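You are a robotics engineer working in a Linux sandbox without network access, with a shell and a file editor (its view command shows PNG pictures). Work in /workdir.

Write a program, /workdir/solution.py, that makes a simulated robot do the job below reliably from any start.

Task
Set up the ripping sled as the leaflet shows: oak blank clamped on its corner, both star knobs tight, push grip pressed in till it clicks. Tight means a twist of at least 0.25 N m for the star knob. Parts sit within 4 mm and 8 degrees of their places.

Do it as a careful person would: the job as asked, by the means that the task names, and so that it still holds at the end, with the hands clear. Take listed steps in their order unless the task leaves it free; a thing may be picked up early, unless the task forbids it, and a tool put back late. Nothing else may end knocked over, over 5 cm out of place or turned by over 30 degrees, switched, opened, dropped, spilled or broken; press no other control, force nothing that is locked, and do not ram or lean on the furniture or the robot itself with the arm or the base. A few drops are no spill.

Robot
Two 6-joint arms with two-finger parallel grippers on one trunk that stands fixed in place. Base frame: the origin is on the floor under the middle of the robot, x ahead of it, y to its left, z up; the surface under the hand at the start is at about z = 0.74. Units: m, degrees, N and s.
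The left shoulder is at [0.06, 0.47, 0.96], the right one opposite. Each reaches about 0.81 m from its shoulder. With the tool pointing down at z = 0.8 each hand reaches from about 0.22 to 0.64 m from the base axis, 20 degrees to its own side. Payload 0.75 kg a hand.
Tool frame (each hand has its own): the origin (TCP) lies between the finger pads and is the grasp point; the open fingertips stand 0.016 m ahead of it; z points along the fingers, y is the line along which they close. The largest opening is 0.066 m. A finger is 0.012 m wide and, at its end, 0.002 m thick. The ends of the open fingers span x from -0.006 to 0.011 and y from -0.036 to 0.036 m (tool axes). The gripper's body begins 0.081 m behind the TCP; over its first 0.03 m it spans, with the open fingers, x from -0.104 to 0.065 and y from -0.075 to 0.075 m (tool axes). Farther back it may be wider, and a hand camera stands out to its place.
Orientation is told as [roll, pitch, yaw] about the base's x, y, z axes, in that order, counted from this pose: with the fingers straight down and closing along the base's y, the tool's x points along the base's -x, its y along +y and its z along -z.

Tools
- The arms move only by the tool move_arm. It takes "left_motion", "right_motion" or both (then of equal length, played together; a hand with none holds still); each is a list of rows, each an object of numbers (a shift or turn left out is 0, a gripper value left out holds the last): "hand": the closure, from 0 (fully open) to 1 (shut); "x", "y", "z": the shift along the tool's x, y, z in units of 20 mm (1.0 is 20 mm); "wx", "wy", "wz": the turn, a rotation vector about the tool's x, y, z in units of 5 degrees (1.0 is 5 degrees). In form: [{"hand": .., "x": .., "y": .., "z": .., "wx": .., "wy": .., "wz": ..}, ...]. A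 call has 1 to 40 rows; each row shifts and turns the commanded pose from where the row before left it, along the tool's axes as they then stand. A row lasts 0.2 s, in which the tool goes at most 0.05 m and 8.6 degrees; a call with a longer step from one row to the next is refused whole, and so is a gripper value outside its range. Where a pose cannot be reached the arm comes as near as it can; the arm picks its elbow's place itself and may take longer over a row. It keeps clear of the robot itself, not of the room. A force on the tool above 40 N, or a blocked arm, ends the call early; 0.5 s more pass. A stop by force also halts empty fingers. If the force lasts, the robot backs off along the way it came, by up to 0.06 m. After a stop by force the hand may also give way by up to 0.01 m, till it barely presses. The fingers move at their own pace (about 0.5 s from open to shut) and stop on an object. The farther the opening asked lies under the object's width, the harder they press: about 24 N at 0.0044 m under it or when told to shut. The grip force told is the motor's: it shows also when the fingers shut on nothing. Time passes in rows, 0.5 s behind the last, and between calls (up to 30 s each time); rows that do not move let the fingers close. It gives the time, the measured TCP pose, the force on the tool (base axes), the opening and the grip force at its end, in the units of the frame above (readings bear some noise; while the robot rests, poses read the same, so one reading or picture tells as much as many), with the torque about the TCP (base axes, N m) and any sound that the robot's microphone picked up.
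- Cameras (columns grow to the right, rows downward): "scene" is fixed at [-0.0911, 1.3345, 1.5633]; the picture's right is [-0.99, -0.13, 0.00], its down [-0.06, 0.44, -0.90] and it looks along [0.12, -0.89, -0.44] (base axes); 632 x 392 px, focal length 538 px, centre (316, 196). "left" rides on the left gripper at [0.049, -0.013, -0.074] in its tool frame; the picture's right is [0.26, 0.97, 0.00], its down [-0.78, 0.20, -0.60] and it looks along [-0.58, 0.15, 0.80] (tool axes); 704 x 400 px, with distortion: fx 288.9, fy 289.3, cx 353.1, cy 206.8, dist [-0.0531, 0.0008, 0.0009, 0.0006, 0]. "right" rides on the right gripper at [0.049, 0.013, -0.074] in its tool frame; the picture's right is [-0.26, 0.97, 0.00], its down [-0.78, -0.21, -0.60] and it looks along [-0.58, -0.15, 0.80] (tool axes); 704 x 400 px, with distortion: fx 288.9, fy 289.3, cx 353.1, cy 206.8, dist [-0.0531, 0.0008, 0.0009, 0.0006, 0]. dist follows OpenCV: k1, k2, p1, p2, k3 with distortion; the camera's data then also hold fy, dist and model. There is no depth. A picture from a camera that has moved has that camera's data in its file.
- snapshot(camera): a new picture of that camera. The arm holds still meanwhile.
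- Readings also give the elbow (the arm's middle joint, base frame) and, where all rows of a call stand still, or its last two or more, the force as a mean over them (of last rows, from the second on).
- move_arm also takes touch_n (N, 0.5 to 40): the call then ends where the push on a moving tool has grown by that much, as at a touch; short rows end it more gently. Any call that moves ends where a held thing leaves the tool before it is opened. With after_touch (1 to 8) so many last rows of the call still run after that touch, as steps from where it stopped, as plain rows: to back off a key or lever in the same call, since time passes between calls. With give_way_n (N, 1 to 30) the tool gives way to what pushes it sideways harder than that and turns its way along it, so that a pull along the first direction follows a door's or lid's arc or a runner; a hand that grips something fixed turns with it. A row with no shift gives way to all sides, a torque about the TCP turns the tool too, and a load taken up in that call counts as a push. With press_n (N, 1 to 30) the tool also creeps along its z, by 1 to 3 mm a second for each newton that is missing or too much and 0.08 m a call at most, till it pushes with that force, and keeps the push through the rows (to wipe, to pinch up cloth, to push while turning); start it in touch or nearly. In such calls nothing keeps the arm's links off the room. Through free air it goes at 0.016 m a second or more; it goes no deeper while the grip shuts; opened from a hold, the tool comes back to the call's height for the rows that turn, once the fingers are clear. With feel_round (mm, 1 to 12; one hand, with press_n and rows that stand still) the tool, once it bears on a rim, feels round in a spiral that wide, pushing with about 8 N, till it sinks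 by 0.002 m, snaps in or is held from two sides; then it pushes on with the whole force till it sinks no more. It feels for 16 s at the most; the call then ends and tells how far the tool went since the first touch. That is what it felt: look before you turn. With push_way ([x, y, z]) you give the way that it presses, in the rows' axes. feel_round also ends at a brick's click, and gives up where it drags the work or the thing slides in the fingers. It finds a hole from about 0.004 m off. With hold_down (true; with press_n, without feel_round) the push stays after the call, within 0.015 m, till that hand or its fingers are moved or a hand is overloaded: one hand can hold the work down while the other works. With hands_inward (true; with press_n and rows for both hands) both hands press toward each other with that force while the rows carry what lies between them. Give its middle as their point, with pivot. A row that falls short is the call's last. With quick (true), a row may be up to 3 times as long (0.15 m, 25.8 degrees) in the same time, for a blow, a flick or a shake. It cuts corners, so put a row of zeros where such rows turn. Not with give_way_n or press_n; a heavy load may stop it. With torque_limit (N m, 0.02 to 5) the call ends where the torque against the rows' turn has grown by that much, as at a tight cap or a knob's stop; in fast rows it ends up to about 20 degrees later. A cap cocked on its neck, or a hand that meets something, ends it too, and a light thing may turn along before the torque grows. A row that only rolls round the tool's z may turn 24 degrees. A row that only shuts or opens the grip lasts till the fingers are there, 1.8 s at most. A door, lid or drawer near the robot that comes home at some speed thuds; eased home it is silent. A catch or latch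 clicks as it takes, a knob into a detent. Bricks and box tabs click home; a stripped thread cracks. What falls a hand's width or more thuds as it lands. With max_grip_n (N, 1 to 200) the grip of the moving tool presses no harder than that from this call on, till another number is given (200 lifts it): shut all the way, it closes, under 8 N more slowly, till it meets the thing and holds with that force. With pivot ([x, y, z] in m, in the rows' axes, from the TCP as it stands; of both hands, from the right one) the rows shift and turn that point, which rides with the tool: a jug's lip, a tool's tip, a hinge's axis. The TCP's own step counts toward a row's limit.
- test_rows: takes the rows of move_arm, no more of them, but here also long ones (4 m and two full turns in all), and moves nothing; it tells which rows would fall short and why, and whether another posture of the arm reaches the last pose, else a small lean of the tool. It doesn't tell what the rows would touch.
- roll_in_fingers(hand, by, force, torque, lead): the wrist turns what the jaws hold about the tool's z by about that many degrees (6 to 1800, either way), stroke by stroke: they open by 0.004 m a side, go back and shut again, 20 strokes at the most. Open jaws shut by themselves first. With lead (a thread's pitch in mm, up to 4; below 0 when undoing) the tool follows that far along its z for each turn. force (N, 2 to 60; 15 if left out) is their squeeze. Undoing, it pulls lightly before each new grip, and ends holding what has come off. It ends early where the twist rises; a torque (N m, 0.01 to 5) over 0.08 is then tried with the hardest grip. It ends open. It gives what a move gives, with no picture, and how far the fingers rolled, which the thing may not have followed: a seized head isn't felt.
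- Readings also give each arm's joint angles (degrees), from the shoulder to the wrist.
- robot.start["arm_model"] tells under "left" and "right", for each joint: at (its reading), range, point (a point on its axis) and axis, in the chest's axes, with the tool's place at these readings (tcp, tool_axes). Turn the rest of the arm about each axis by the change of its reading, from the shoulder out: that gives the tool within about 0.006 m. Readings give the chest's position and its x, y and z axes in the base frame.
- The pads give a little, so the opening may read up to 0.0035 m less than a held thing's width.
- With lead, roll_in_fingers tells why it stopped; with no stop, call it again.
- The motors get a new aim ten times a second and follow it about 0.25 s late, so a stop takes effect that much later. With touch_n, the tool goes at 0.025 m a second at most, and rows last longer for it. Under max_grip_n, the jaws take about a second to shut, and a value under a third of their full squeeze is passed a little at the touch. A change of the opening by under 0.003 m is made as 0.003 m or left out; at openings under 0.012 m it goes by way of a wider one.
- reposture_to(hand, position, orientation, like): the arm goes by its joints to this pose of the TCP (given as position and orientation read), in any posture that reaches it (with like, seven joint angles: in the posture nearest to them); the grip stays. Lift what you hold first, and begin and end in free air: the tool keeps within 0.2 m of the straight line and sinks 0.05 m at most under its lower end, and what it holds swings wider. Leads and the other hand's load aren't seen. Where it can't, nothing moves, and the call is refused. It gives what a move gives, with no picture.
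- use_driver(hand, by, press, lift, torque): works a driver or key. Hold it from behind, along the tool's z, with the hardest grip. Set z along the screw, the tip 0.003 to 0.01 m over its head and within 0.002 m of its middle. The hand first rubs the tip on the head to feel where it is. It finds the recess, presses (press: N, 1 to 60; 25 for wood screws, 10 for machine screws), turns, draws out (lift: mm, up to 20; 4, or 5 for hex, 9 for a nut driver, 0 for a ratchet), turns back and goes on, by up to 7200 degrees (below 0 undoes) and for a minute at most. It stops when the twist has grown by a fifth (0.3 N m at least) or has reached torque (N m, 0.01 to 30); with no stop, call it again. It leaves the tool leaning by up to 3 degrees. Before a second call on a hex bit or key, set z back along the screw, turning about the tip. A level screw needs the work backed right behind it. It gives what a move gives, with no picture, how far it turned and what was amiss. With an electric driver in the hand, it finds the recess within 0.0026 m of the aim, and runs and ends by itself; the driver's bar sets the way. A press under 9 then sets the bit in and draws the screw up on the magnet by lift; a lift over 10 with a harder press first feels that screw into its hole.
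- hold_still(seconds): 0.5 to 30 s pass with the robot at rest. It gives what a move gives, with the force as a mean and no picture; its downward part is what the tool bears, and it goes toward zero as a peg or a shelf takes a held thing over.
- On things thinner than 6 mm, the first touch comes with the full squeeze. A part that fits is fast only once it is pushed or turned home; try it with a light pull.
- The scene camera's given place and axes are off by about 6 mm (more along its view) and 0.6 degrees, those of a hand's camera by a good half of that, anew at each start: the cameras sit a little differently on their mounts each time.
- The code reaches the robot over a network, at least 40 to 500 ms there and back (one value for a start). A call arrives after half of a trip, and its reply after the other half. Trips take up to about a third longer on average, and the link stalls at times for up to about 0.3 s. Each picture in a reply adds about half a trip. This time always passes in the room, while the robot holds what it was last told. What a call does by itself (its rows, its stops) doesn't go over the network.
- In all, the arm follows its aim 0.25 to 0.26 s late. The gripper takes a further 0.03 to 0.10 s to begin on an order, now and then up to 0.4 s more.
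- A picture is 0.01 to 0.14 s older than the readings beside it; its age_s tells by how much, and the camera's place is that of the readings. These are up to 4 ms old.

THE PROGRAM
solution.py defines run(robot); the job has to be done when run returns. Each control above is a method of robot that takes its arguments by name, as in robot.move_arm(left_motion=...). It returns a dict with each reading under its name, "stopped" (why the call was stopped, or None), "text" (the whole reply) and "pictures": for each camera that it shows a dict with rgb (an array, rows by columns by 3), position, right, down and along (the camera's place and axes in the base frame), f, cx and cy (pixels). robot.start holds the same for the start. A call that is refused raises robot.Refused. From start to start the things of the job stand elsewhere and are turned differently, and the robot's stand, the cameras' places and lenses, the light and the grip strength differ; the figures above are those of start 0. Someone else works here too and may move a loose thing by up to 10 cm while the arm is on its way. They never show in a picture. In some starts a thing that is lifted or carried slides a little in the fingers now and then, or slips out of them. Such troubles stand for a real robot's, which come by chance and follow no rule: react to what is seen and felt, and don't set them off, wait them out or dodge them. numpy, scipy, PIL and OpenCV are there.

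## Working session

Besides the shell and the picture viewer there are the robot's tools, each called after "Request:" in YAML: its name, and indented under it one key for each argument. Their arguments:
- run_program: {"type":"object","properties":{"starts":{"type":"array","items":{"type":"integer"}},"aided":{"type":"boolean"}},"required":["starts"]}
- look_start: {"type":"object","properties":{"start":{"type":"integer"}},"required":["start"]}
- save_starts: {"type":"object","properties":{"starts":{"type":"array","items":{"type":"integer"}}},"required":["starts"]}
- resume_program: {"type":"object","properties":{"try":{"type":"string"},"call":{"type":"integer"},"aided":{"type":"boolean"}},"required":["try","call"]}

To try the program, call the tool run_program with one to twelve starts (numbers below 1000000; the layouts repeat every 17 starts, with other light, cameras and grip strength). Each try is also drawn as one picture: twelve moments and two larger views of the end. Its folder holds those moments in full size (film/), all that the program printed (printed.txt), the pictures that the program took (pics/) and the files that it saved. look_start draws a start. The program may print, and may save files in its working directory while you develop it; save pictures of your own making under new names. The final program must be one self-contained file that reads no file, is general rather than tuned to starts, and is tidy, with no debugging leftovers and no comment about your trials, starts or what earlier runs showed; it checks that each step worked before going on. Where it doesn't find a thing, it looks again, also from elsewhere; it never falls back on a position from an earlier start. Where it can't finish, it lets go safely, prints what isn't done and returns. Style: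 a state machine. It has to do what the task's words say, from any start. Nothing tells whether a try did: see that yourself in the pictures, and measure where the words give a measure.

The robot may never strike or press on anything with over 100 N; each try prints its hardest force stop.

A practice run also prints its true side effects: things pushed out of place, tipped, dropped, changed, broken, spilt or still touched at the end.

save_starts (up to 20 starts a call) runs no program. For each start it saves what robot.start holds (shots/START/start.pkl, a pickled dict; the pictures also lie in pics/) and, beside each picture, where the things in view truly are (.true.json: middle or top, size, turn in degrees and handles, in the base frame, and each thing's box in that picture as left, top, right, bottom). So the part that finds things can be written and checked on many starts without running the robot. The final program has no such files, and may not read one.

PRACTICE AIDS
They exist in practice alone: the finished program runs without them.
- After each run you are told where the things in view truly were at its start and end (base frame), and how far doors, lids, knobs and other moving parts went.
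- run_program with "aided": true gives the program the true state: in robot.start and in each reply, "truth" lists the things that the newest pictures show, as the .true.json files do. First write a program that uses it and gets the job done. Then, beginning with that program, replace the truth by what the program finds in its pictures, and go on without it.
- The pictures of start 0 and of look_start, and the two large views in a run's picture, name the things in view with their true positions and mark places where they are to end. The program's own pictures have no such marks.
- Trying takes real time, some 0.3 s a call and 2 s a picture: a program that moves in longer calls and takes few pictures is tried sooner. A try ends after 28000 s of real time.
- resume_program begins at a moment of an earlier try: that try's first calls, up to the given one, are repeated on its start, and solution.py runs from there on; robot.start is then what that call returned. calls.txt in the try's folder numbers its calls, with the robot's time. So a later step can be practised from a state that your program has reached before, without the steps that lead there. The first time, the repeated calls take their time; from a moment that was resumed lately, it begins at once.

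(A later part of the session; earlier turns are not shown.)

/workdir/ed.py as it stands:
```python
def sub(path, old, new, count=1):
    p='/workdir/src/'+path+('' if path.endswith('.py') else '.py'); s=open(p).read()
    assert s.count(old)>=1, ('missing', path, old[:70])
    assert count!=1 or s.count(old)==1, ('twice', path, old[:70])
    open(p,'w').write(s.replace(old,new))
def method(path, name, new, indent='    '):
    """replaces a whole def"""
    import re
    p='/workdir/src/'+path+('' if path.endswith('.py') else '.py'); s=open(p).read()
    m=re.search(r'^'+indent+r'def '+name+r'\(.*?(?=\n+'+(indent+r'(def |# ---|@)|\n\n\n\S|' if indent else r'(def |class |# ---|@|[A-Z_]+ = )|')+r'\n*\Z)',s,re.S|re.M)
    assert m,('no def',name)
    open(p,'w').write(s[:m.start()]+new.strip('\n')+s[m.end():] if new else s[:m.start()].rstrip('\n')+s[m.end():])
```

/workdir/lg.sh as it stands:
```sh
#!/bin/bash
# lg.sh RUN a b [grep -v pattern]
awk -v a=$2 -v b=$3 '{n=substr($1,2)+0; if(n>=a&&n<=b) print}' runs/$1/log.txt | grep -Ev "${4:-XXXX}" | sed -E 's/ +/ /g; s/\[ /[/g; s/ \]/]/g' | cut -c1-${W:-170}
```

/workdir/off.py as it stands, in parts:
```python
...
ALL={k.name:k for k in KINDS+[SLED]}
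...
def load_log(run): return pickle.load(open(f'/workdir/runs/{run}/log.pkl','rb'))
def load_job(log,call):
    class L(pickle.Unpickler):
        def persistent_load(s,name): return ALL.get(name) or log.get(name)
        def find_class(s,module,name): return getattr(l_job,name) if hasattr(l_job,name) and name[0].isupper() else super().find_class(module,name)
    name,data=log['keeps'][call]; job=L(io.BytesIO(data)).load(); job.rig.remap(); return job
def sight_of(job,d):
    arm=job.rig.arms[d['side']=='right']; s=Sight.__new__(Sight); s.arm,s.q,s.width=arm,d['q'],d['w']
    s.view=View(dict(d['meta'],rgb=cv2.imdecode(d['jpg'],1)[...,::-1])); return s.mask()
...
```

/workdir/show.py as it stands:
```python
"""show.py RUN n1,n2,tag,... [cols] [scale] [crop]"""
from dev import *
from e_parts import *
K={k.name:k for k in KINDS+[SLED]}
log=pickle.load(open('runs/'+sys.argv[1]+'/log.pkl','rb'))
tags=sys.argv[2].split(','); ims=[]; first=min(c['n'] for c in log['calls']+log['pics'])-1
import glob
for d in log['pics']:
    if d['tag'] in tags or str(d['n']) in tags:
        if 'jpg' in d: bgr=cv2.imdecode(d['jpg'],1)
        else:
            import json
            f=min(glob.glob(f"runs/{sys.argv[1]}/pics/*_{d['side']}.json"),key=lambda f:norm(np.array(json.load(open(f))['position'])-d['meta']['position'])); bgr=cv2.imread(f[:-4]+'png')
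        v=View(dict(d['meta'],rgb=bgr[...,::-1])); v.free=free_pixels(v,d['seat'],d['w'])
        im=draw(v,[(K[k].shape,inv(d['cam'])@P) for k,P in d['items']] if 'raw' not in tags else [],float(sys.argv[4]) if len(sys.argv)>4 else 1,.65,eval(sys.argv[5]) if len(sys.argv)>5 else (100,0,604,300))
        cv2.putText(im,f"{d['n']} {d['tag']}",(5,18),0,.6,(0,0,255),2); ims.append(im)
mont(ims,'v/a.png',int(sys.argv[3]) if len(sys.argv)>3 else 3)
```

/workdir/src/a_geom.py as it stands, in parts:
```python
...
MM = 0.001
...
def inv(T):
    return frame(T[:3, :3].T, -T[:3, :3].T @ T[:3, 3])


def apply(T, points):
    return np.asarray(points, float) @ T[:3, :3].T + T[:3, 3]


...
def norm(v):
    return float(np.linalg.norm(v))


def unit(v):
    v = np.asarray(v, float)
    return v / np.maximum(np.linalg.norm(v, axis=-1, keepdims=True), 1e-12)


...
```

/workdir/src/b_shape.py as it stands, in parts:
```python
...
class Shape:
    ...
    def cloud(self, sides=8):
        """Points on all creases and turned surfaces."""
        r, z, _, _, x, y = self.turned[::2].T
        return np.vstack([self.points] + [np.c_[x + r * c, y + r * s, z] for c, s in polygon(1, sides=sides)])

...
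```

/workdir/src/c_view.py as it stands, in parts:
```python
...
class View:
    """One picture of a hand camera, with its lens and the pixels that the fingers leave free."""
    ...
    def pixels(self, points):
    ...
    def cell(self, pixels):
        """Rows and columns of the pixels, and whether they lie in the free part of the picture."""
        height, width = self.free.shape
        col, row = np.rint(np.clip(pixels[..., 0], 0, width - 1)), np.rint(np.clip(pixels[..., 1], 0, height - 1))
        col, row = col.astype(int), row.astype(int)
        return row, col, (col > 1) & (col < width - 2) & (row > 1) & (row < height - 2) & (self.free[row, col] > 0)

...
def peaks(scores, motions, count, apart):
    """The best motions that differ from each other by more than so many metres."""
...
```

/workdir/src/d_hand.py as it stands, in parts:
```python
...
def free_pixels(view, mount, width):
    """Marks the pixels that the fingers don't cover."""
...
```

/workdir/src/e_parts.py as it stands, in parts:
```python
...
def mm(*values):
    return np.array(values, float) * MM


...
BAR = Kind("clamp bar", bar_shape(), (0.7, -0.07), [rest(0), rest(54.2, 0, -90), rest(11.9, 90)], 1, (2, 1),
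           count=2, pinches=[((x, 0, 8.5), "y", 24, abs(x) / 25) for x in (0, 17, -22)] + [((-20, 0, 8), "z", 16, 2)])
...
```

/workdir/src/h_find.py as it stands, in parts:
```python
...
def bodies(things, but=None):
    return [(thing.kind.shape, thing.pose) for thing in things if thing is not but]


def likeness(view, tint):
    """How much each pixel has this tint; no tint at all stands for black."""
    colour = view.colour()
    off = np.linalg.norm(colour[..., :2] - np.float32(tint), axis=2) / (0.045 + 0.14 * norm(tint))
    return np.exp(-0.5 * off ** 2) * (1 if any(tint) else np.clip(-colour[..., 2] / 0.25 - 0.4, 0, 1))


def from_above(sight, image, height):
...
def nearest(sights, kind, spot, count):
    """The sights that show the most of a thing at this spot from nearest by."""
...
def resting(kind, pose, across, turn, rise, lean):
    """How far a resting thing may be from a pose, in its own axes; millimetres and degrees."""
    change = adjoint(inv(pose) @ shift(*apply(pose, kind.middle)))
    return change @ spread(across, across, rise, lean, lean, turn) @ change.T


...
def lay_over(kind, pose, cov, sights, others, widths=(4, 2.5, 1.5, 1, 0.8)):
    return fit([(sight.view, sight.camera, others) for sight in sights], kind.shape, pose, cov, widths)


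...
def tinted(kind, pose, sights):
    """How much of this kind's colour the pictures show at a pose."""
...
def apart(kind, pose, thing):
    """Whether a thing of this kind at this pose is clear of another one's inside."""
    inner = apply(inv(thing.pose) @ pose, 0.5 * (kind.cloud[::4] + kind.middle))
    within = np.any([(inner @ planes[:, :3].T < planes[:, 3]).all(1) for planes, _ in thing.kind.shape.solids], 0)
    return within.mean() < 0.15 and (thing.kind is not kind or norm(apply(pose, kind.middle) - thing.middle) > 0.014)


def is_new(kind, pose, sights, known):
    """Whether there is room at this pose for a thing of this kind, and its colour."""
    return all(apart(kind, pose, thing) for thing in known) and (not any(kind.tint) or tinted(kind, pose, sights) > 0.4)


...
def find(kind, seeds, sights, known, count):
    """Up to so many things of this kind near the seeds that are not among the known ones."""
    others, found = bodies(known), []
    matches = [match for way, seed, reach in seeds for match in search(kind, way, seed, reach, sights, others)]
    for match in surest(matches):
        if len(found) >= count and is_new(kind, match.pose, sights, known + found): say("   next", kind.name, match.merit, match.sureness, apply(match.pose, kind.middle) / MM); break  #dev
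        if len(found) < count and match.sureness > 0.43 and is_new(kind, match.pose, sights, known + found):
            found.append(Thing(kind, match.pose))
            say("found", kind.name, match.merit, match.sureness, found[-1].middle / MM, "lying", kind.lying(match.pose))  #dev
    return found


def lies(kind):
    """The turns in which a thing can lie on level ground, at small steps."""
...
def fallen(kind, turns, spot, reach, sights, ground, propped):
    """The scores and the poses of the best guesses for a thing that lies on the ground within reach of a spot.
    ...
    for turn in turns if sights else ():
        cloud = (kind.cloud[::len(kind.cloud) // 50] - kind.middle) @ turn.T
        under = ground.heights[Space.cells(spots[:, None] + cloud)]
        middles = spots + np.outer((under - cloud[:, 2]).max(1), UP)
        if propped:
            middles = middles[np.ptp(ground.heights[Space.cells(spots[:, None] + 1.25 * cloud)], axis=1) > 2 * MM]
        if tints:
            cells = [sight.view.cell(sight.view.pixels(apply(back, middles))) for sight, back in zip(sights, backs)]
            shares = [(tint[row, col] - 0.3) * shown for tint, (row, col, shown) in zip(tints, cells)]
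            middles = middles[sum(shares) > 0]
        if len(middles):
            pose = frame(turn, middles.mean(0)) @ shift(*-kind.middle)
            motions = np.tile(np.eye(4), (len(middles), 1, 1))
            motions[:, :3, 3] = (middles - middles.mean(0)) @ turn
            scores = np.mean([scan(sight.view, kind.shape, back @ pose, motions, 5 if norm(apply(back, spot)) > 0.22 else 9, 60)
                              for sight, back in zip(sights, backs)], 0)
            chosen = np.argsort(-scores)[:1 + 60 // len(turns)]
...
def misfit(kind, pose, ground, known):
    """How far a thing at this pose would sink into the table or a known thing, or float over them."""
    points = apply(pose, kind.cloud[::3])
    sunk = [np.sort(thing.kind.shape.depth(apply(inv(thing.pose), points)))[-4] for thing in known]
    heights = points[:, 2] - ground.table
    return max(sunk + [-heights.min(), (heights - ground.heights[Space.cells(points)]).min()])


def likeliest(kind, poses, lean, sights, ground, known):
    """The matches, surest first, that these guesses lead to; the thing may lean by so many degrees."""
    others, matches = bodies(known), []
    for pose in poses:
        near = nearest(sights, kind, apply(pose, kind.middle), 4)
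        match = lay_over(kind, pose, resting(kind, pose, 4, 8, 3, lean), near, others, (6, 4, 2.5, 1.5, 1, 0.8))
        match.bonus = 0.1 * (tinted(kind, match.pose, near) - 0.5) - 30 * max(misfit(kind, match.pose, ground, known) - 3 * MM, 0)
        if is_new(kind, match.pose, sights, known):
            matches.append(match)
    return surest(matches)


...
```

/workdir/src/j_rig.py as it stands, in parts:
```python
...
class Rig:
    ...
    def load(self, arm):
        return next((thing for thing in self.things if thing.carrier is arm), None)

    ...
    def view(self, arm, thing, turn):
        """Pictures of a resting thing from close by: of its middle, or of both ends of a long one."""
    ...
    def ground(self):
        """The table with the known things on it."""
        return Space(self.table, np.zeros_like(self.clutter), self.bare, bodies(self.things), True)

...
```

Request:
run_program:
  starts: [136,137,138,139,140,141]

```text
start 136: the program ran to its end; ended at 1762 s after 917 calls; force stops 0; side effects: none; picture: runs/026_start136/film.png
truly, at the start (base frame, m): vee block middle [0.354, 0.306, 0.755], turned 127.0 degrees; heel post middle [0.305, -0.371, 0.777], turned 108.0 degrees; clamp bar middle [0.601, 0.106, 0.748], turned 57.0 degrees; washer middle [0.272, -0.31, 0.753], turned -90.0 degrees; vee block middle [0.407, 0.209, 0.755], turned 29.0 degrees; end stop middle [0.309, 0.393, 0.766], turned -140.0 degrees; heel post middle [0.547, -0.241, 0.777], turned -81.0 degrees; clamp bar middle [0.589, 0.21, 0.748], turned -169.0 degrees; washer middle [0.328, -0.31, 0.753], turned -90.0 degrees; short oak blank middle [0.328, -0.055, 0.755], turned -88.0 degrees; star knob middle [0.494, -0.236, 0.751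], turned -93.0 degrees; star knob middle [0.608, -0.154, 0.751], turned 36.0 degrees; push grip middle [0.364, -0.303, 0.755], turned 150.0 degrees; ripping sled middle [0.442, -0.025, 0.79], turned -90.0 degrees; rubber ring middle [0.488, 0.382, 0.744], turned -90.0 degrees; rubber ring middle [0.552, 0.382, 0.744], turned -90.0 degrees
truly, at the end (base frame, m): vee block middle [0.406, 0.043, 0.768], turned -91.0 degrees; end stop middle [0.404, -0.156, 0.773], turned -91.0 degrees; heel post middle [0.48, -0.097, 0.785], turned -7.0 degrees; clamp bar middle [0.441, -0.098, 0.818], turned -90.0 degrees; vee block middle [0.404, -0.097, 0.768], turned -91.0 degrees; end stop middle [0.407, 0.102, 0.773], turned -91.0 degrees; heel post middle [0.481, 0.042, 0.785], turned 158.0 degrees; clamp bar middle [0.443, 0.042, 0.818], turned -91.0 degrees; short oak blank middle [0.405, -0.027, 0.79], turned -91.0 degrees; star knob middle [0.446, -0.097, 0.84], turned 144.0 degrees; star knob middle [0.448, 0.043, 0.84], turned 24.0 degrees; push grip middle [0.475, -0.027, 0.787], turned -69.0 degrees; rubber ring middle [0.488, 0.45, 0.744], turned -90.0 degrees; rubber ring middle [0.488, 0.382, 0.744], turned -90.0 degrees; rubber ring middle [0.488, 0.518, 0.744], turned -90.0 degrees; rubber ring middle [0.552, 0.45, 0.744], turned -90.0 degrees
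The sled is set up.
[727]    TWIST 0.52 after 24.79 in all 2231.82
[889]    TWIST 0.53 after 11.99 in all 2212.61
[913]    TWIST 0.54 after 33.45 in all 2265.27
[917] END cpu 214 t 1762

start 137: the program ran to its end; ended at 2100 s after 1128 calls; force stops 0; side effects: none; picture: runs/026_start137/film.png
truly, at the start (base frame, m): vee block middle [0.322, 0.223, 0.755], turned 28.0 degrees; end stop middle [0.659, 0.033, 0.766], turned 42.0 degrees; heel post middle [0.664, -0.232, 0.777], turned -154.0 degrees; clamp bar middle [0.644, 0.099, 0.748], turned -117.0 degrees; vee block middle [0.342, 0.369, 0.755], turned 88.0 degrees; end stop middle [0.438, 0.259, 0.766], turned 153.0 degrees; heel post middle [0.431, -0.191, 0.777], turned 36.0 degrees; clamp bar middle [0.495, 0.272, 0.748], turned 17.0 degrees; short oak blank middle [0.33, -0.013, 0.755], turned -74.0 degrees; star knob middle [0.646, -0.046, 0.751], turned 11.0 degrees; star knob middle [0.538, -0.178, 0.751], turned -15.0 degrees; push grip middle [0.688, -0.155, 0.755], turned -26.0 degrees; ripping sled middle [0.492, 0.025, 0.79], turned -90.0 degrees; rubber ring middle [0.538, 0.432, 0.744], turned -90.0 degrees; rubber ring middle [0.602, 0.432, 0.744], turned -90.0 degrees; rubber ring middle [0.538, 0.5, 0.744], turned -90.0 degrees
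truly, at the end (base frame, m): vee block middle [0.453, 0.095, 0.768], turned 90.0 degrees; end stop middle [0.453, -0.104, 0.773], turned 90.0 degrees; clamp bar middle [0.492, -0.044, 0.818], turned -93.0 degrees; vee block middle [0.453, -0.044, 0.768], turned -90.0 degrees; end stop middle [0.453, 0.154, 0.773], turned 90.0 degrees; heel post middle [0.529, 0.095, 0.785], turned 112.0 degrees; clamp bar middle [0.491, 0.095, 0.818], turned -91.0 degrees; washer middle [0.495, 0.095, 0.827], turned 156.0 degrees; short oak blank middle [0.453, 0.026, 0.79], turned 90.0 degrees; star knob middle [0.495, 0.095, 0.84], turned -93.0 degrees; star knob middle [0.495, -0.045, 0.84], turned -5.0 degrees; push grip middle [0.523, 0.025, 0.787], turned -127.0 degrees; rubber ring middle [0.538, 0.432, 0.744], turned -90.0 degrees; rubber ring middle [0.538, 0.5, 0.744], turned -90.0 degrees; rubber ring middle [0.538, 0.568, 0.744], turned -90.0 degrees; rubber ring middle [0.602, 0.432, 0.744], turned -90.0 degrees
The sled is set up.
[69] TROUBLE the star knob isn't where it was 
[578]    SLID washer 0.83 75 [-5.6 -0.1 -1.2  0.5 -5.4  0.2] [0.18, 0.79, 0.83, 0.84]
[854]    TWIST 0.57 after 15.02 in all 2248.13
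[1100]    TWIST 0.68 after 4.63 in all 2290.22
[1124]    TWIST 0.58 after 20.36 in all 2268.49
[1128] END cpu 278 t 2100

start 138: the program ran to its end; ended at 1352 s after 674 calls; force stops 0; side effects: none; picture: runs/026_start138/film.png
truly, at the start (base frame, m): vee block middle [0.552, -0.109, 0.755], turned -2.0 degrees; end stop middle [0.286, 0.077, 0.766], turned -140.0 degrees; heel post middle [0.43, -0.476, 0.777], turned 90.0 degrees; clamp bar middle [0.618, 0.087, 0.748], turned -117.0 degrees; washer middle [0.272, -0.41, 0.753], turned -90.0 degrees; vee block middle [0.291, -0.006, 0.755], turned 143.0 degrees; end stop middle [0.336, 0.156, 0.766], turned 13.0 degrees; heel post middle [0.626, -0.368, 0.777], turned 177.0 degrees; clamp bar middle [0.296, 0.252, 0.748], turned 97.0 degrees; washer middle [0.328, -0.41, 0.753], turned -90.0 degrees; short oak blank middle [0.29, -0.179, 0.755], turned -89.0 degrees; star knob middle [0.54, -0.326, 0.751], turned -52.0 degrees; star knob middle [0.587, -0.23, 0.751], turned 0.0 degrees; push grip middle [0.409, -0.33, 0.755], turned -173.0 degrees; ripping sled middle [0.442, -0.125, 0.79], turned -90.0 degrees; rubber ring middle [0.488, 0.282, 0.744], turned -90.0 degrees
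truly, at the end (base frame, m): vee block middle [0.409, -0.056, 0.768], turned 90.0 degrees; end stop middle [0.408, -0.255, 0.773], turned 90.0 degrees; heel post middle [0.485, -0.055, 0.785], turned 0.0 degrees; clamp bar middle [0.446, -0.196, 0.818], turned -90.0 degrees; washer middle [0.463, -0.083, 0.762], turned 86.0 degrees; vee block middle [0.409, -0.196, 0.768], turned -90.0 degrees; end stop middle [0.408, 0.004, 0.773], turned 90.0 degrees; heel post middle [0.484, -0.196, 0.785], turned -63.0 degrees; clamp bar middle [0.447, -0.055, 0.818], turned -90.0 degrees; washer middle [0.45, -0.196, 0.827], turned 114.0 degrees; short oak blank middle [0.409, -0.124, 0.79], turned 90.0 degrees; star knob middle [0.54, -0.326, 0.751], turned -52.0 degrees; star knob middle [0.587, -0.23, 0.751], turned 0.0 degrees; push grip middle [0.479, -0.126, 0.787], turned -177.0 degrees; rubber ring middle [0.488, 0.418, 0.744], turned -90.0 degrees; rubber ring middle [0.488, 0.35, 0.744], turned -90.0 degrees
Not done: washer, star knob, star knob (the washer isn't where it was)
[367] TROUBLE stopped in row 6 (left hand): the held thing left the tool; the commanded pose is now the measured one 
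[513] TROUBLE stopped in row 18 (right hand): the held thing left the tool; the commanded pose is now the measured one 
[529] TROUBLE the washer isn't where it was 
[545] TROUBLE the washer isn't where it was 
[561] TROUBLE the washer isn't where it was 
[577] TROUBLE the washer isn't where it was 
[593] TROUBLE the washer isn't where it was 
[609] TROUBLE the washer isn't where it was 
[625] TROUBLE the washer isn't where it was 
[641] TROUBLE the washer isn't where it was 
[657] TROUBLE the washer isn't where it was 
[673] TROUBLE the washer isn't where it was 
[674] END cpu 393 t 1352

start 139: the program ran to its end; ended at 2059 s after 1264 calls; force stops 0; side effects: none; picture: runs/026_start139/film.png
truly, at the start (base frame, m): vee block middle [0.507, 0.344, 0.755], turned 71.0 degrees; end stop middle [0.383, 0.112, 0.766], turned -74.0 degrees; heel post middle [0.474, -0.408, 0.777], turned 2.0 degrees; clamp bar middle [0.531, 0.258, 0.748], turned -52.0 degrees; washer middle [0.382, -0.362, 0.753], turned -85.0 degrees; vee block middle [0.471, 0.131, 0.755], turned -92.0 degrees; end stop middle [0.417, 0.19, 0.766], turned 136.0 degrees; heel post middle [0.356, -0.137, 0.777], turned 100.0 degrees; clamp bar middle [0.656, 0.204, 0.748], turned -57.0 degrees; short oak blank middle [0.416, -0.169, 0.755], turned -84.0 degrees; star knob middle [0.571, -0.287, 0.751], turned -95.0 degrees; star knob middle [0.498, -0.303, 0.751], turned 48.0 degrees; push grip middle [0.713, -0.284, 0.755], turned -21.0 degrees; ripping sled middle [0.542, -0.075, 0.79], turned -90.0 degrees; rubber ring middle [0.588, 0.332, 0.744], turned -90.0 degrees
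truly, at the end (base frame, m): vee block middle [0.504, -0.149, 0.768], turned 88.0 degrees; end stop middle [0.502, -0.207, 0.773], turned 88.0 degrees; heel post middle [0.58, -0.152, 0.785], turned -58.0 degrees; clamp bar middle [0.548, -0.01, 0.818], turned -92.0 degrees; washer middle [0.546, -0.15, 0.827], turned 125.0 degrees; vee block middle [0.51, -0.009, 0.768], turned -92.0 degrees; end stop middle [0.513, 0.051, 0.773], turned -92.0 degrees; heel post middle [0.586, -0.012, 0.785], turned 23.0 degrees; clamp bar middle [0.542, -0.151, 0.818], turned -92.0 degrees; short oak blank middle [0.507, -0.08, 0.79], turned 88.0 degrees; star knob middle [0.547, -0.15, 0.84], turned -47.0 degrees; star knob middle [0.552, -0.01, 0.84], turned -55.0 degrees; push grip middle [0.577, -0.081, 0.787], turned -117.0 degrees; rubber ring middle [0.588, 0.468, 0.744], turned -90.0 degrees; rubber ring middle [0.588, 0.4, 0.744], turned -90.0 degrees; rubber ring middle [0.588, 0.332, 0.744], turned -90.0 degrees
The sled is set up.
[75]    SLID vee block 0.75 210 [-12.2   0.2  12.3   0.3 -37.6  -3.2] [0.25, 0.75, 0.72, 0.75]
[214]    NOT IN [ 1.2 -3.1 12.5] [-0.7 -0.2 -0.8]
[279] TROUBLE the end stop isn't in its seat 
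[312]    NOT IN [ 1.1  1.2 11.9] [-1.2 -3.  -0.3]
[592]    SLID clamp bar 0.69 204 [-0.1  0.2  2.2  1.7  3.1  0.5] [0.44, 0.65, 0.69, 0.66]
[889]    TWIST 0.09 after 47.51 in all 1928.80
[922]    TWIST 0.51 after 11.35 in all 2202.05
[1238]    TWIST 0.54 after 9.50 in all 2204.30
[1260]    TWIST 0.58 after 23.18 in all 2225.24
[1264] END cpu 121 t 2059

start 140: the program ran to its end; ended at 1833 s after 1075 calls; force stops 0; side effects: none; picture: runs/026_start140/film.png
truly, at the start (base frame, m): vee block middle [0.32, 0.198, 0.755], turned -120.0 degrees; end stop middle [0.707, 0.246, 0.766], turned 21.0 degrees; heel post middle [0.637, -0.006, 0.777], turned 116.0 degrees; clamp bar middle [0.412, 0.313, 0.748], turned 14.0 degrees; washer middle [0.319, -0.261, 0.753], turned -84.0 degrees; vee block middle [0.511, 0.252, 0.755], turned 51.0 degrees; end stop middle [0.327, 0.335, 0.766], turned 13.0 degrees; heel post middle [0.516, -0.173, 0.777], turned 18.0 degrees; clamp bar middle [0.629, 0.363, 0.748], turned -97.0 degrees; washer middle [0.377, -0.258, 0.753], turned -88.0 degrees; short oak blank middle [0.31, 0.004, 0.755], turned 82.0 degrees; star knob middle [0.605, -0.172, 0.751], turned -137.0 degrees; star knob middle [0.625, 0.077, 0.751], turned -82.0 degrees; push grip middle [0.389, -0.187, 0.755], turned -110.0 degrees; ripping sled middle [0.492, 0.025, 0.79], turned -90.0 degrees; rubber ring middle [0.538, 0.432, 0.744], turned -90.0 degrees
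truly, at the end (base frame, m): end stop middle [0.454, -0.106, 0.773], turned 89.0 degrees; heel post middle [0.535, 0.09, 0.785], turned 167.0 degrees; clamp bar middle [0.493, -0.049, 0.818], turned -90.0 degrees; washer middle [0.5, 0.092, 0.827], turned 141.0 degrees; vee block middle [0.459, 0.092, 0.768], turned -92.0 degrees; end stop middle [0.461, 0.151, 0.773], turned 89.0 degrees; heel post middle [0.531, -0.05, 0.785], turned -132.0 degrees; clamp bar middle [0.497, 0.091, 0.818], turned -91.0 degrees; short oak blank middle [0.457, 0.022, 0.79], turned -92.0 degrees; star knob middle [0.501, 0.091, 0.84], turned -128.0 degrees; push grip middle [0.527, 0.021, 0.787], turned -175.0 degrees; rubber ring middle [0.538, 0.432, 0.744], turned -90.0 degrees; rubber ring middle [0.538, 0.5, 0.744], turned -90.0 degrees; rubber ring middle [0.538, 0.568, 0.744], turned -90.0 degrees; rubber ring middle [0.602, 0.432, 0.744], turned -90.0 degrees; rubber ring middle [0.602, 0.5, 0.744], turned -90.0 degrees
The sled is set up.
[340]    NOT IN [ 3.5 -1.1 12.1] [ 1.8 -5.7  0.2]
[810]    TWIST 0.57 after 37.09 in all 2245.84
[1034]    TWIST 0.08 after 48.80 in all 2124.50
[1053]    TWIST 0.63 after 5.37 in all 2247.82
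[1071]    TWIST 0.54 after 5.37 in all 2251.21
[1075] END cpu 184 t 1833

start 141: the program ran to its end; ended at 1829 s after 773 calls; force stops 0; side effects: none; picture: runs/026_start141/film.png
truly, at the start (base frame, m): vee block middle [0.42, 0.288, 0.755], turned -92.0 degrees; end stop middle [0.63, 0.143, 0.766], turned 128.0 degrees; heel post middle [0.643, -0.132, 0.777], turned -36.0 degrees; clamp bar middle [0.535, 0.123, 0.748], turned 67.0 degrees; washer middle [0.322, -0.36, 0.753], turned -90.0 degrees; vee block middle [0.319, 0.221, 0.755], turned -49.0 degrees; end stop middle [0.414, 0.217, 0.766], turned -13.0 degrees; heel post middle [0.394, -0.277, 0.777], turned 38.0 degrees; clamp bar middle [0.632, 0.224, 0.748], turned -93.0 degrees; washer middle [0.37, -0.358, 0.753], turned -94.0 degrees; short oak blank middle [0.318, -0.071, 0.755], turned -96.0 degrees; star knob middle [0.322, -0.29, 0.751], turned 118.0 degrees; star knob middle [0.573, -0.28, 0.751], turned 8.0 degrees; push grip middle [0.631, 0.004, 0.755], turned 16.0 degrees; ripping sled middle [0.492, -0.075, 0.79], turned -90.0 degrees; rubber ring middle [0.538, 0.332, 0.744], turned -90.0 degrees
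truly, at the end (base frame, m): vee block middle [0.458, -0.142, 0.768], turned -90.0 degrees; end stop middle [0.458, -0.201, 0.773], turned 91.0 degrees; heel post middle [0.534, -0.002, 0.785], turned -98.0 degrees; clamp bar middle [0.531, 0.13, 0.748], turned 65.0 degrees; washer middle [0.322, -0.36, 0.753], turned -90.0 degrees; vee block middle [0.457, -0.003, 0.768], turned 90.0 degrees; end stop middle [0.457, 0.057, 0.773], turned 90.0 degrees; heel post middle [0.533, -0.142, 0.785], turned 98.0 degrees; clamp bar middle [0.495, -0.002, 0.818], turned -90.0 degrees; washer middle [0.37, -0.358, 0.753], turned -94.0 degrees; short oak blank middle [0.458, -0.071, 0.79], turned -90.0 degrees; star knob middle [0.322, -0.29, 0.751], turned 118.0 degrees; star knob middle [0.573, -0.28, 0.751], turned 8.0 degrees; push grip middle [0.528, -0.072, 0.787], turned 139.0 degrees
Not done: clamp bar, washer, washer, star knob, star knob (the clamp bar isn't to be found)
[119] TROUBLE the vee block isn't where it was 
[212]    SLID end stop 0.90 120 [-2.6  0.1  7.6  0.1  0.1 -0.6] [0.75, 0.9, 0.85, 0.67]
[272]    NOT IN [ 1.2  3.1 16.9] [-1.5  0.4 -1.3]
[507] TROUBLE stopped in row 7 (left hand): the held thing left the tool; the commanded pose is now the measured one 
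[534] TROUBLE the clamp bar isn't where it was 
[611] TROUBLE the clamp bar isn't to be found 
[686] TROUBLE the clamp bar isn't to be found 
[770] TROUBLE the clamp bar isn't to be found 
[773] END cpu 488 t 1829
```

```bash
cd /workdir; W=190 ./lg.sh 026_start141 470 690 "lower|orbit"; W=190 ./lg.sh 026_start138 500 530 "lower|orbit"
```

```text
[470] grip 23.50 of 24.00 tool moved [0.1 -1.3 0.5 -0.1 0.5 -0.1]
[471] CARRY t 901
[473] behold clamp bar 0.74 174 [0.1 0. 0. -0.2 0.1 0.2] [0.74, 0.74, 0.76, 0.76]
[473] sled 0.87 291 [0.2 -0.2 0.1 0. -0. 0.]
[473] INSERT t 904
[475] behold clamp bar 0.76 175 [-0.1 -0. -0.1 -0.1 0.2 -0.2] [0.76, 0.76, 0.79, 0.77]
[475] sled 0.85 282 [0.1 -0. 0.4 0.1 -0. 0.1]
[484] settled [0.3 -0.6 2. -0.3 -0.3 0.] 8
[485] entered [0.3 0.8 -3.9]
[489] behold clamp bar 0.74 170 [-0.2 -0.1 -0.1 0.4 0.5 0.3] [0.74, 0.74, 0.68, 0.74]
[489] sled 0.81 283 [-0.2 0.2 0.2 -0.1 0. -0.]
[489] IN [-0.2 0.5 -0.3] [1.4 -0.1 0.1]
[492] CHECK t 931
[495] sled 0.81 499 [0.3 0.3 -0.2 0. -0.1 -0.]
[495] SEATED? clamp bar 0.82 217 [0. 0.6 -0.4 0.4 -0.3 0.3] free 0.87 [-0.3 0.3 -2. 1. -0.3 0.3]
[495] TICK t 934
[495] DONE clamp bar
[495] CHOOSE t 934
[495] PLAN clamp bar [535.6 117.5 749.3] left tilt 6 ~ 6 pad [0. 0. 8.5] cost 4.25 to [325. -46. 740.8]
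[495] FETCH t 934
[498] locate clamp bar 0.79 0.72 183 [-0.6 -0.3 0.1 -0. -0. -0.1]
[501] locate clamp bar 0.76 0.71 408 [-0.6 -0.4 -0.2 0. 0.1 0.]
[505] settled [1. -0.1 -1.2 -0.6 -0.6 0.] 3
[506] grip 23.50 of 24.00 tool moved [0.8 -0.2 -1. -0.4 0.8 0.1]
[507] TROUBLE stopped in row 7 (left hand): the held thing left the tool; the commanded pose is now the measured one 
[507] RECOVER t 956
[509] WRITE_OFF t 958
[509] CHOOSE t 958
[509] SEEK t 958
[516] suspect 0.52905977 [485.7 11.3 836.2] lying 2
[523] examined 0.32678604 0.40 [483.2 -4.1 834.5] lying 0 up [0.2 -0.3 -0.9]
[530] examined 0.5540823 0.61 [476.7 44.1 850.2] lying 0 up [0.5 0.4 -0.8]
[530] CHOOSE t 1023
[530] PLAN clamp bar [476.7 44.1 850.2] right tilt 36 > 0 pad [0. 0. 8.5] cost 1.60 to [498.2 -147.3 827.6]
[530] FETCH t 1023
[534] askew 0.00 0.14 [6. 8.3 3.7 1.9 -0.9 -1.4]
[534] locate clamp bar 0.14 0.11 248 [6. 8.3 3.7 1.9 -0.9 -1.4]
[534] TROUBLE the clamp bar isn't where it was 
[534] RECOVER t 1060
[536] WRITE_OFF t 1063
[536] CHOOSE t 1063
[536] SEEK t 1063
[544] suspect 0.843584 [532.1 124.7 749.] lying 0
[544] suspect 0.37920237 [485.5 -1. 842.] lying 2
[551] examined 0.00 0.00 [-4. 0. 8.] lying 0 up [0. 0. 1.]
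[559] examined 0.00 0.00 [-4. 0. 8.] lying 0 up [0. 0. 1.]
[567] examined 0.37528634 0.51 [494.9 1.1 840.9] lying 2 up [0. 1. 0.3]
[575] suspect 0.75636756 [532.9 124.9 747.5] lying 0
[611] suspect 0.79386294 [532.6 124.7 748.1] lying 0
[611] TROUBLE the clamp bar isn't to be found 
[611] RECOVER t 1288
[613] CHOOSE t 1317
[613] SEEK t 1317
[621] suspect 0.84565234 [531.4 124.5 749.8] lying 0
[628] examined 0.00 0.00 [-4. 0. 8.] lying 0 up [0. 0. 1.]
[635] examined 0.37260216 0.49 [498. 1.2 840.8] lying 2 up [-0. 1. 0.3]
[643] suspect 0.85871375 [532.2 124.5 747.9] lying 0
[643] suspect 0.47 [676.3 465. 752.9] lying 0
[651] examined 0.00 0.00 [-4. 0. 8.] lying 0 up [0. 0. 1.]
[686] suspect 0.8593549 [532.2 124.5 747.9] lying 0
[686] TROUBLE the clamp bar isn't to be found 
[686] RECOVER t 1526
[688] CHOOSE t 1554
[688] SEEK t 1554
[500] CHECK t 774
[503] sled 0.78 386 [-0.2 0.2 -0.2 -0.1 0.1 0.]
[503] SEATED? washer 0.96 94 [0.3 0.2 -0. 0. 0. -0.] free 0.96 [0.4 0.2 -0.1 0.4 0.5 -0.]
[503] TICK t 777
[503] DONE washer
[503] CHOOSE t 777
[503] PLAN washer [273.2 -411.2 753.9] right tilt 3 > 0 pad [0. 0. 3.] cost 0.26 to [450. -56. 827.6]
[503] FETCH t 777
[506] askew 0.90 0.90 [0.1 0.5 -0.2 -1.9 0. 0.]
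[506] locate washer 0.90 0.77 104 [0.1 0.5 -0. -0. 0. -0.]
[509] askew 0.88 0.88 [0.1 -0.1 -0.3 -0.4 -0.5 -0.]
[509] locate washer 0.88 0.79 208 [0. -0.1 -0.1 -0. -0. -0.]
[510] settled [0. 0.4 -0.8 0.2 -0. 0.2] 0
[511] grip 21.30 of 24.00 tool moved [0.7 0.8 -0.3 -0.1 -0. -0.2]
[512] CARRY t 792
[513] TROUBLE stopped in row 18 (right hand): the held thing left the tool; the commanded pose is now the measured one 
[513] RECOVER t 796
[515] WRITE_OFF t 798
[515] CHOOSE t 798
[515] SEEK t 798
[522] suspect 0.8366336 [463.3 -83.6 763.7] lying 0
[522] suspect 0.3890167 [569.7 -222.9 764.7] lying 0
[529] examined 0.8090323 0.87 [463.2 -83.6 764.] lying 0 up [-0. -0. 1.]
[529] CHOOSE t 826
[529] TROUBLE the washer isn't where it was 
[529] RECOVER t 826
```

```bash
cd /workdir && cat > t41.py <<'E'
from off import *
log=load_log('026_start141'); job=load_job(log,536); rig=job.rig
S=[sight_of(job,d) for d in log['pics'] if 545<=d['n']<=551]; print(len(S))
spot=mm(532.1,124.7,749)
print('nearest',len(nearest(S,BAR,np.r_[spot[:2],rig.table],3)))
g=rig.ground()
sc,ps=fallen(BAR,lies(BAR),spot,28*MM,S,g,False); print(len(sc),sc.max())
for P in peaks(sc,ps,5,8*MM):
    near=nearest(S,BAR,apply(P,BAR.middle),4)
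    m=lay_over(BAR,P,resting(BAR,P,4,8,3,5),near,bodies(rig.things),(6,4,2.5,1.5,1,.8)); print(apply(m.pose,BAR.middle)/MM,m.sureness,tinted(BAR,m.pose,near),misfit(BAR,m.pose,g,rig.things)/MM)
E
./py t41.py; ./py show.py 026_start141 526,528,530,547,549,551 3 0.7 "(0,0,704,400)"; ./py - <<'E'
import pickle
log=pickle.load(open('runs/026_start141/log.pkl','rb')); print([ (d['n'],d['tag']) for d in log['pics'] if 509<d['n']<570])
E
```

```text
3
nearest 3
142 0.7416538365265198
[532.1 124.5 749.4] 0.8040223552949438 0.33921212 0.1528440155452726
[532.4 124.4 749.6] 0.6066369924475766 0.35576445 0.15990993821357602
[532.6 125.8 748.8] 0.45284513942739985 0.3455205 5.815640195884986
[531.6 123.5 745.7] 0.2765659088624812 0.37594095 8.362641166912432
[525.5 115.3 747.2] 0.2130786143974993 0.20592868 4.247348544568097
[(512, ''), (514, ''), (516, ''), (519, ''), (521, ''), (523, 'examine'), (526, ''), (528, ''), (530, 'examine'), (534, 'locate'), (540, ''), (542, ''), (544, ''), (547, ''), (549, ''), (551, 'examine'), (555, ''), (557, ''), (559, 'examine'), (563, ''), (565, ''), (567, 'examine')]
```

View /workdir/v/a.png

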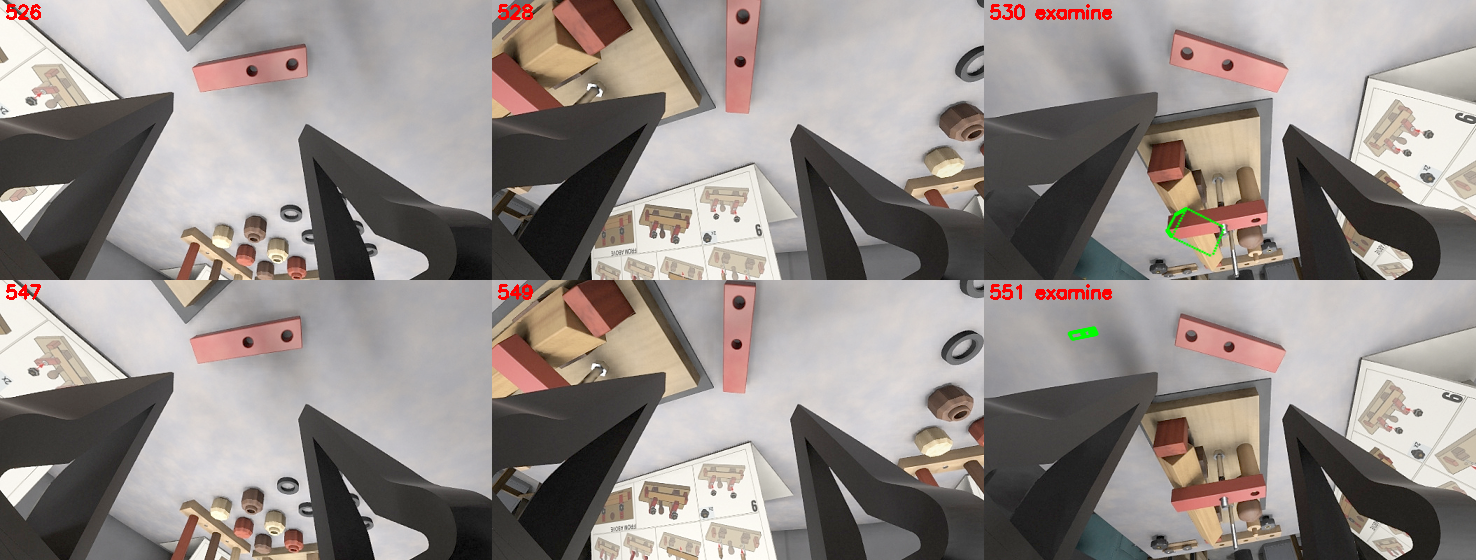

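```bash
cd /workdir && cat > t42.py <<'E'
from off import *
import glob,collections
rows=[]
for run in sorted(glob.glob('runs/02[2356]_*')):
    log=load_log(run[5:])
    for d in log['pics']:
        if d['tag'] in('locate','seated') and 'jpg' in d and d['n']<700:
            for k,P in d['items']:
                if k in('sled','washer','star knob'): continue
                v=View(dict(d['meta'],rgb=cv2.imdecode(d['jpg'],1)[...,::-1])); v.free=free_pixels(v,d['seat'],d['w']); kind=ALL[k]
                inner=apply(inv(d['cam'])@P,.6*kind.cloud[::5]+.4*kind.middle); r,c,s=v.cell(v.pixels(inner))
                if s.sum()>20: rows.append((run[5:],d['n'],k,v.colour()[r[s],c[s]].astype(np.float16),v.rgb[r[s],c[s]].mean(0)))
    del log
pickle.dump(rows,open('v/tints.pkl','wb'))
E
./py t42.py; cat > t43.py <<'E'
from off import *
rows=pickle.load(open('v/tints.pkl','rb'))
class V:
    def __init__(s,c): s.c=np.float32(c)[None]
    def colour(s): return s.c
for k in ('clamp bar','end stop','vee block','push grip','heel post','blank'):
    R=[(likeness(V(c),ALL[k].tint).mean(),run,n,np.median(np.float32(c),0).round(2),rgb.round()) for run,n,kk,c,rgb in rows if kk==k]; R.sort(key=lambda r:r[0])
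    print(k,ALL[k].tint,len(R),'pct',np.round(np.percentile([r[0] for r in R],[1,5,10,25,50])*100),'med',np.round(np.median([r[3] for r in R],0)*100))
    for r in R[:6]: print('    %.2f'%r[0],r[1],r[2],np.round(r[3]*100),r[4])
E
./py t43.py
```

```text
clamp bar (0.7, -0.07) 177 pct [ 0. 16. 27. 45. 57.] med [56. -5.  0.]
    0.00 022_start135 489 [-0.  1.  0.] [101.  97.  96.]
    0.00 022_start131 418 [0. 0. 2.] [158. 154. 155.]
    0.00 025_start26 592 [ 14. -27.  10.] [123. 100.  74.]
    0.00 025_start26 588 [ 15. -27.   4.] [142. 116.  88.]
    0.11 025_start28 495 [ 20. -22.  -9.] [171. 123. 100.]
    0.14 025_start28 491 [ 18. -21. -19.] [130.  96.  78.]
end stop (0.74, -0.23) 207 pct [ 0. 39. 50. 62. 74.] med [ 64. -18. -16.]
    0.00 025_start25 207 [  9. -21. -26.] [60. 55. 43.]
    0.00 023_start3 266 [ 10. -20. -27.] [129. 119.  98.]
    0.00 023_start3 275 [ 12. -24. -32.] [115. 105.  82.]
    0.00 023_start3 270 [ 11. -21. -28.] [135. 123.  97.]
    0.00 023_start3 278 [ 12. -24. -17.] [111. 100.  78.]
    0.00 023_start3 295 [ 12. -24. -32.] [120. 109.  86.]
vee block (0.28, -0.21) 252 pct [17. 54. 61. 72. 81.] med [ 28. -21.  -9.]
    0.00 022_start132 154 [-0.  0.  2.] [128. 129. 135.]
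    0.00 026_start141 119 [-0.  1. -1.] [113. 112. 116.]
    0.15 022_start132 140 [ 0. -1.  4.] [119. 117. 120.]
    0.19 023_start6 135 [ 11. -25.  -2.] [143. 127. 102.]
    0.20 023_start6 139 [ 12. -24.   1.] [132. 118.  94.]
    0.23 023_start4 109 [ 12. -25.  -3.] [130. 113.  91.]
push grip (0.28, -0.2) 122 pct [28. 39. 57. 78. 87.] med [ 27. -20. -12.]
    0.27 025_start27 358 [  37.  -38. -111.] [33. 20. 12.]
    0.28 026_start140 252 [  35.  -36. -103.] [46. 29. 18.]
    0.28 022_start135 301 [  36.  -35. -106.] [41. 27. 17.]
    0.30 025_start25 272 [4. 1. 7.] [94. 77. 71.]
    0.34 026_start137 306 [  37.  -34. -111.] [32. 20. 14.]
    0.36 022_start133 288 [ 35. -34. -97.] [39. 24. 16.]
heel post (0.23, -0.33) 175 pct [39. 58. 65. 76. 83.] med [ 19. -30.   2.]
    0.36 023_start3 619 [ 11. -22.  -3.] [168. 151. 127.]
    0.37 025_start26 395 [ 13. -25.  -3.] [96. 80. 63.]
    0.40 022_start132 483 [ 11. -25.   2.] [161. 142. 114.]
    0.46 023_start0 626 [ 12. -23. -44.] [124. 105.  82.]
    0.47 023_start0 630 [ 12. -24.  -2.] [168. 143. 111.]
    0.47 025_start26 399 [ 13. -26.  -5.] [125. 103.  77.]
blank (0.21, -0.38) 37 pct [66. 80. 86. 92. 95.] med [ 22. -37.   4.]
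    0.63 026_start136 364 [ 28. -47.   4.] [165. 118.  69.]
    0.71 026_start136 361 [ 24. -46.  25.] [224. 160.  94.]
    0.82 025_start27 565 [ 25. -43.  -4.] [90. 65. 36.]
    0.84 026_start141 460 [ 24. -43.  -0.] [151. 115.  74.]
    0.87 026_start136 400 [ 22. -43.  43.] [203. 148.  88.]
    0.88 025_start28 450 [ 25. -42.   1.] [174. 127.  83.]
```

```bash
cd /workdir && cat > e3.py <<'E'
from ed import *
method('h_find','likeness','''def likeness(view, tint):
    """How much each pixel has this tint; no tint at all stands for black. Glare makes a strong tint paler."""
    colour, way, full = view.colour(), np.float32(unit(tint)), norm(tint)
    strength = np.clip(colour[..., :2] @ way, 0.75 * full if full > 0.5 else full, full)
    off = np.linalg.norm(colour[..., :2] - strength[..., None] * way, axis=2) / (0.045 + 0.14 * strength)
    return np.exp(-0.5 * off ** 2) * (1 if any(tint) else np.clip(-colour[..., 2] / 0.25 - 0.4, 0, 1))
''', indent='')
method('h_find','is_new','''def is_new(kind, match, sights, known):
    """Whether there is room for a thing of this kind at a match, and its colour; a close match needs less of that."""
    least = np.interp(match.sureness, (0.5, 0.7), (0.4, 0.15))
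    return (all(apart(kind, match.pose, thing) for thing in known)
            and (not any(kind.tint) or tinted(kind, match.pose, sights) > least))
''', indent='')
sub('h_find','is_new(kind, match.pose, sights, known + found)','is_new(kind, match, sights, known + found)',2)
sub('h_find','is_new(kind, match.pose, sights, known)','is_new(kind, match, sights, known)')
sub('h_find','(tint[row, col] - 0.3) * shown','(tint[row, col] - 0.22) * shown')
E
./py e3.py; ./py t43.py | grep pct; cat t13.py t31.sh t31.py
```

```text
clamp bar (0.7, -0.07) 177 pct [ 0. 53. 67. 80. 89.] med [56. -5.  0.]
end stop (0.74, -0.23) 207 pct [ 0. 56. 79. 91. 96.] med [ 64. -18. -16.]
vee block (0.28, -0.21) 252 pct [17. 54. 61. 72. 81.] med [ 28. -21.  -9.]
push grip (0.28, -0.2) 122 pct [28. 39. 57. 78. 87.] med [ 27. -20. -12.]
heel post (0.23, -0.33) 175 pct [39. 58. 65. 76. 83.] med [ 19. -30.   2.]
blank (0.21, -0.38) 37 pct [66. 80. 86. 92. 95.] med [ 22. -37.   4.]
from off import *
import re
for run in sys.argv[1:]:
    log=load_log(run); n=sorted(log['keeps'])[1]; job=load_job(log,n); rig=job.rig; old=rig.things[1:]; rig.things=rig.things[:1]
    sights=[sight_of(job,d) for d in log['pics'] if d['n']<=n]; del log; t0=time.process_time()
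    rig.take_stock(sights); new=list(LOG['text']); LOG['text'].clear()
    print(run[-4:],len(old),len(rig.things)-1,'d %.1f'%(max(min([norm(t.middle-o.middle) for o in old if o.kind is t.kind]+[9]) for t in rig.things[1:])/MM),end=' ')
    ms=[re.search(r'(found|next) ([a-z ]+) (\S+) (\S+)',l) for l in new]
    print(' '.join(('!' if m[1]=='next' else m[2].split()[-1][:2])+m[4][2:] for m in ms),flush=True)
#!/bin/bash
./py t31.py 0 "${1:-1}" > v/r0.txt & ./py t31.py 1 "${1:-1}" > v/r1.txt; wait
sort -n v/r0.txt v/r1.txt | tr -s ' ' > v/r.txt; grep -v NEG v/r.txt; grep NEG v/r.txt | awk '$6>0.36'
"""run pick_out on all cases (half k), save poses: t31.py 0|1"""
from off import *
rng=np.random.default_rng(0); res={}
for k,c in enumerate(cases()):
    off_=rng.uniform(-12,12,2)*MM
    if k%2!=int(sys.argv[1]) or (len(sys.argv)>2 and not eval(sys.argv[2])): continue
    job,S=open_case(c); rig=job.rig; kind=ALL[c['name']]
    spot=np.r_[(np.array(c['truth'][0]) if c['truth'] else c['mid'])[:2]+off_,rig.table]; t0=time.process_time()
    m=pick_out(kind,spot,28*MM,S,rig.ground(),rig.things); LOG['text'].clear(); mid=apply(m.pose,kind.middle)
    tilt=round(math.degrees(math.acos(np.clip(m.pose[2,2],-1,1))))
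    print(k,c['run'][9:],c['n'],c['name'].split()[-1],'sure %.2f'%m.sureness,m.count,'tilt',tilt,'tint %.2f'%(tinted(kind,m.pose,S) if m.count else 0),*(('true',c['truth'][1],'off',np.rint((mid-c['truth'][0])/MM).astype(int)) if c['truth'] else ('NEG',np.rint(mid/MM).astype(int))),'cpu %.0f'%(time.process_time()-t0),flush=True)
    res[k]=m.pose
pickle.dump(res,open('v/res%s.pkl'%sys.argv[1],'wb'))
```

```bash
cd /workdir && cp v/r.txt v/r_old.txt; (./py t13.py 026_start141 026_start136 026_start139 025_start25 025_start27 022_start131 > v/o1.txt 2>&1 &); timeout 570 ./py t13.py 026_start137 026_start138 026_start140 025_start26 022_start132 022_start135 > v/o2.txt 2>&1; sleep 8; cat v/o1.txt v/o2.txt
```

```text
t141 16 16 d 0.4 ra81 !35 ra63 !42 bl74 ba84 ba71 bl77 bl74 !37 st79 st69 !41 po81 po74 !35 gr73 !43 kn79 kn73 !35 wa83 wa80 !36
t136 16 14 d 0.9 ra71 !37 ra54 !39 bl74 ba68 ba67 bl71 bl66 !27 st74 st62 !42 po58 po57 !29 gr59 !32 wa77 wa76
t139 16 16 d 0.6 ra76 !32 ra57 !35 bl74 ba74 ba68 bl73 bl72 !30 st75 st74 !36 po70 po62 !30 gr68 !30 kn70 kn67 !32 wa80 wa75
rt25 16 16 d 0.2 ra67 !35 ra55 !41 bl73 ba81 ba67 bl73 bl69 !31 st77 st67 !40 po73 po60 !32 gr58 !38 kn67 kn65 !35 wa64 wa57
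rt27 16 16 d 0.1 ra80 !31 ra65 !38 bl73 ba75 ba75 bl73 bl69 !31 st79 st72 !43 po76 po74 !31 gr70 !36 kn75 kn74 !32 wa81 wa76
t131 16 16 d 0.2 ra69 !52 ra51 !36 bl68 ba71 ba70 bl70 bl64 !33 st76 st68 !39 po66 po65 !28 gr61 !41 kn61 kn58 !31 wa76 wa69
t137 16 16 d 0.7 ra78 ra58 !39 bl75 ba79 ba78 bl73 bl71 !35 st79 st70 !37 po72 po69 !30 gr74 !37 kn78 kn71 !36 wa77 wa75
t138 16 16 d 0.1 ra79 !55 ra60 !39 bl74 ba77 ba70 bl75 bl75 !33 st81 st75 !38 po77 po72 !28 gr66 !41 kn73 kn69 !30 wa72 wa71
t140 16 16 d 0.0 ra76 !58 ra62 !39 bl75 ba82 ba81 bl82 bl74 !33 st81 st79 !39 po77 po71 !33 gr78 !40 kn71 kn69 !34 wa82 wa82
rt26 16 16 d 0.2 ra75 !35 ra56 !37 bl67 ba74 ba73 bl71 bl66 !28 st75 st69 !41 po62 po61 !37 gr71 !40 kn64 kn58 !30 wa73 wa72
t132 16 16 d 0.4 ra76 !56 ra68 !37 bl73 ba79 ba71 bl76 bl74 !36 st79 st78 !39 po72 po64 !35 gr67 !41 kn72 kn72 !35 wa77 wa73
t135 16 16 d 0.3 ra77 !56 ra59 !39 bl73 ba80 ba75 bl76 bl70 !31 st77 st70 !37 po73 po64 !26 gr73 !36 kn73 kn67 !32 wa66 wa61
```

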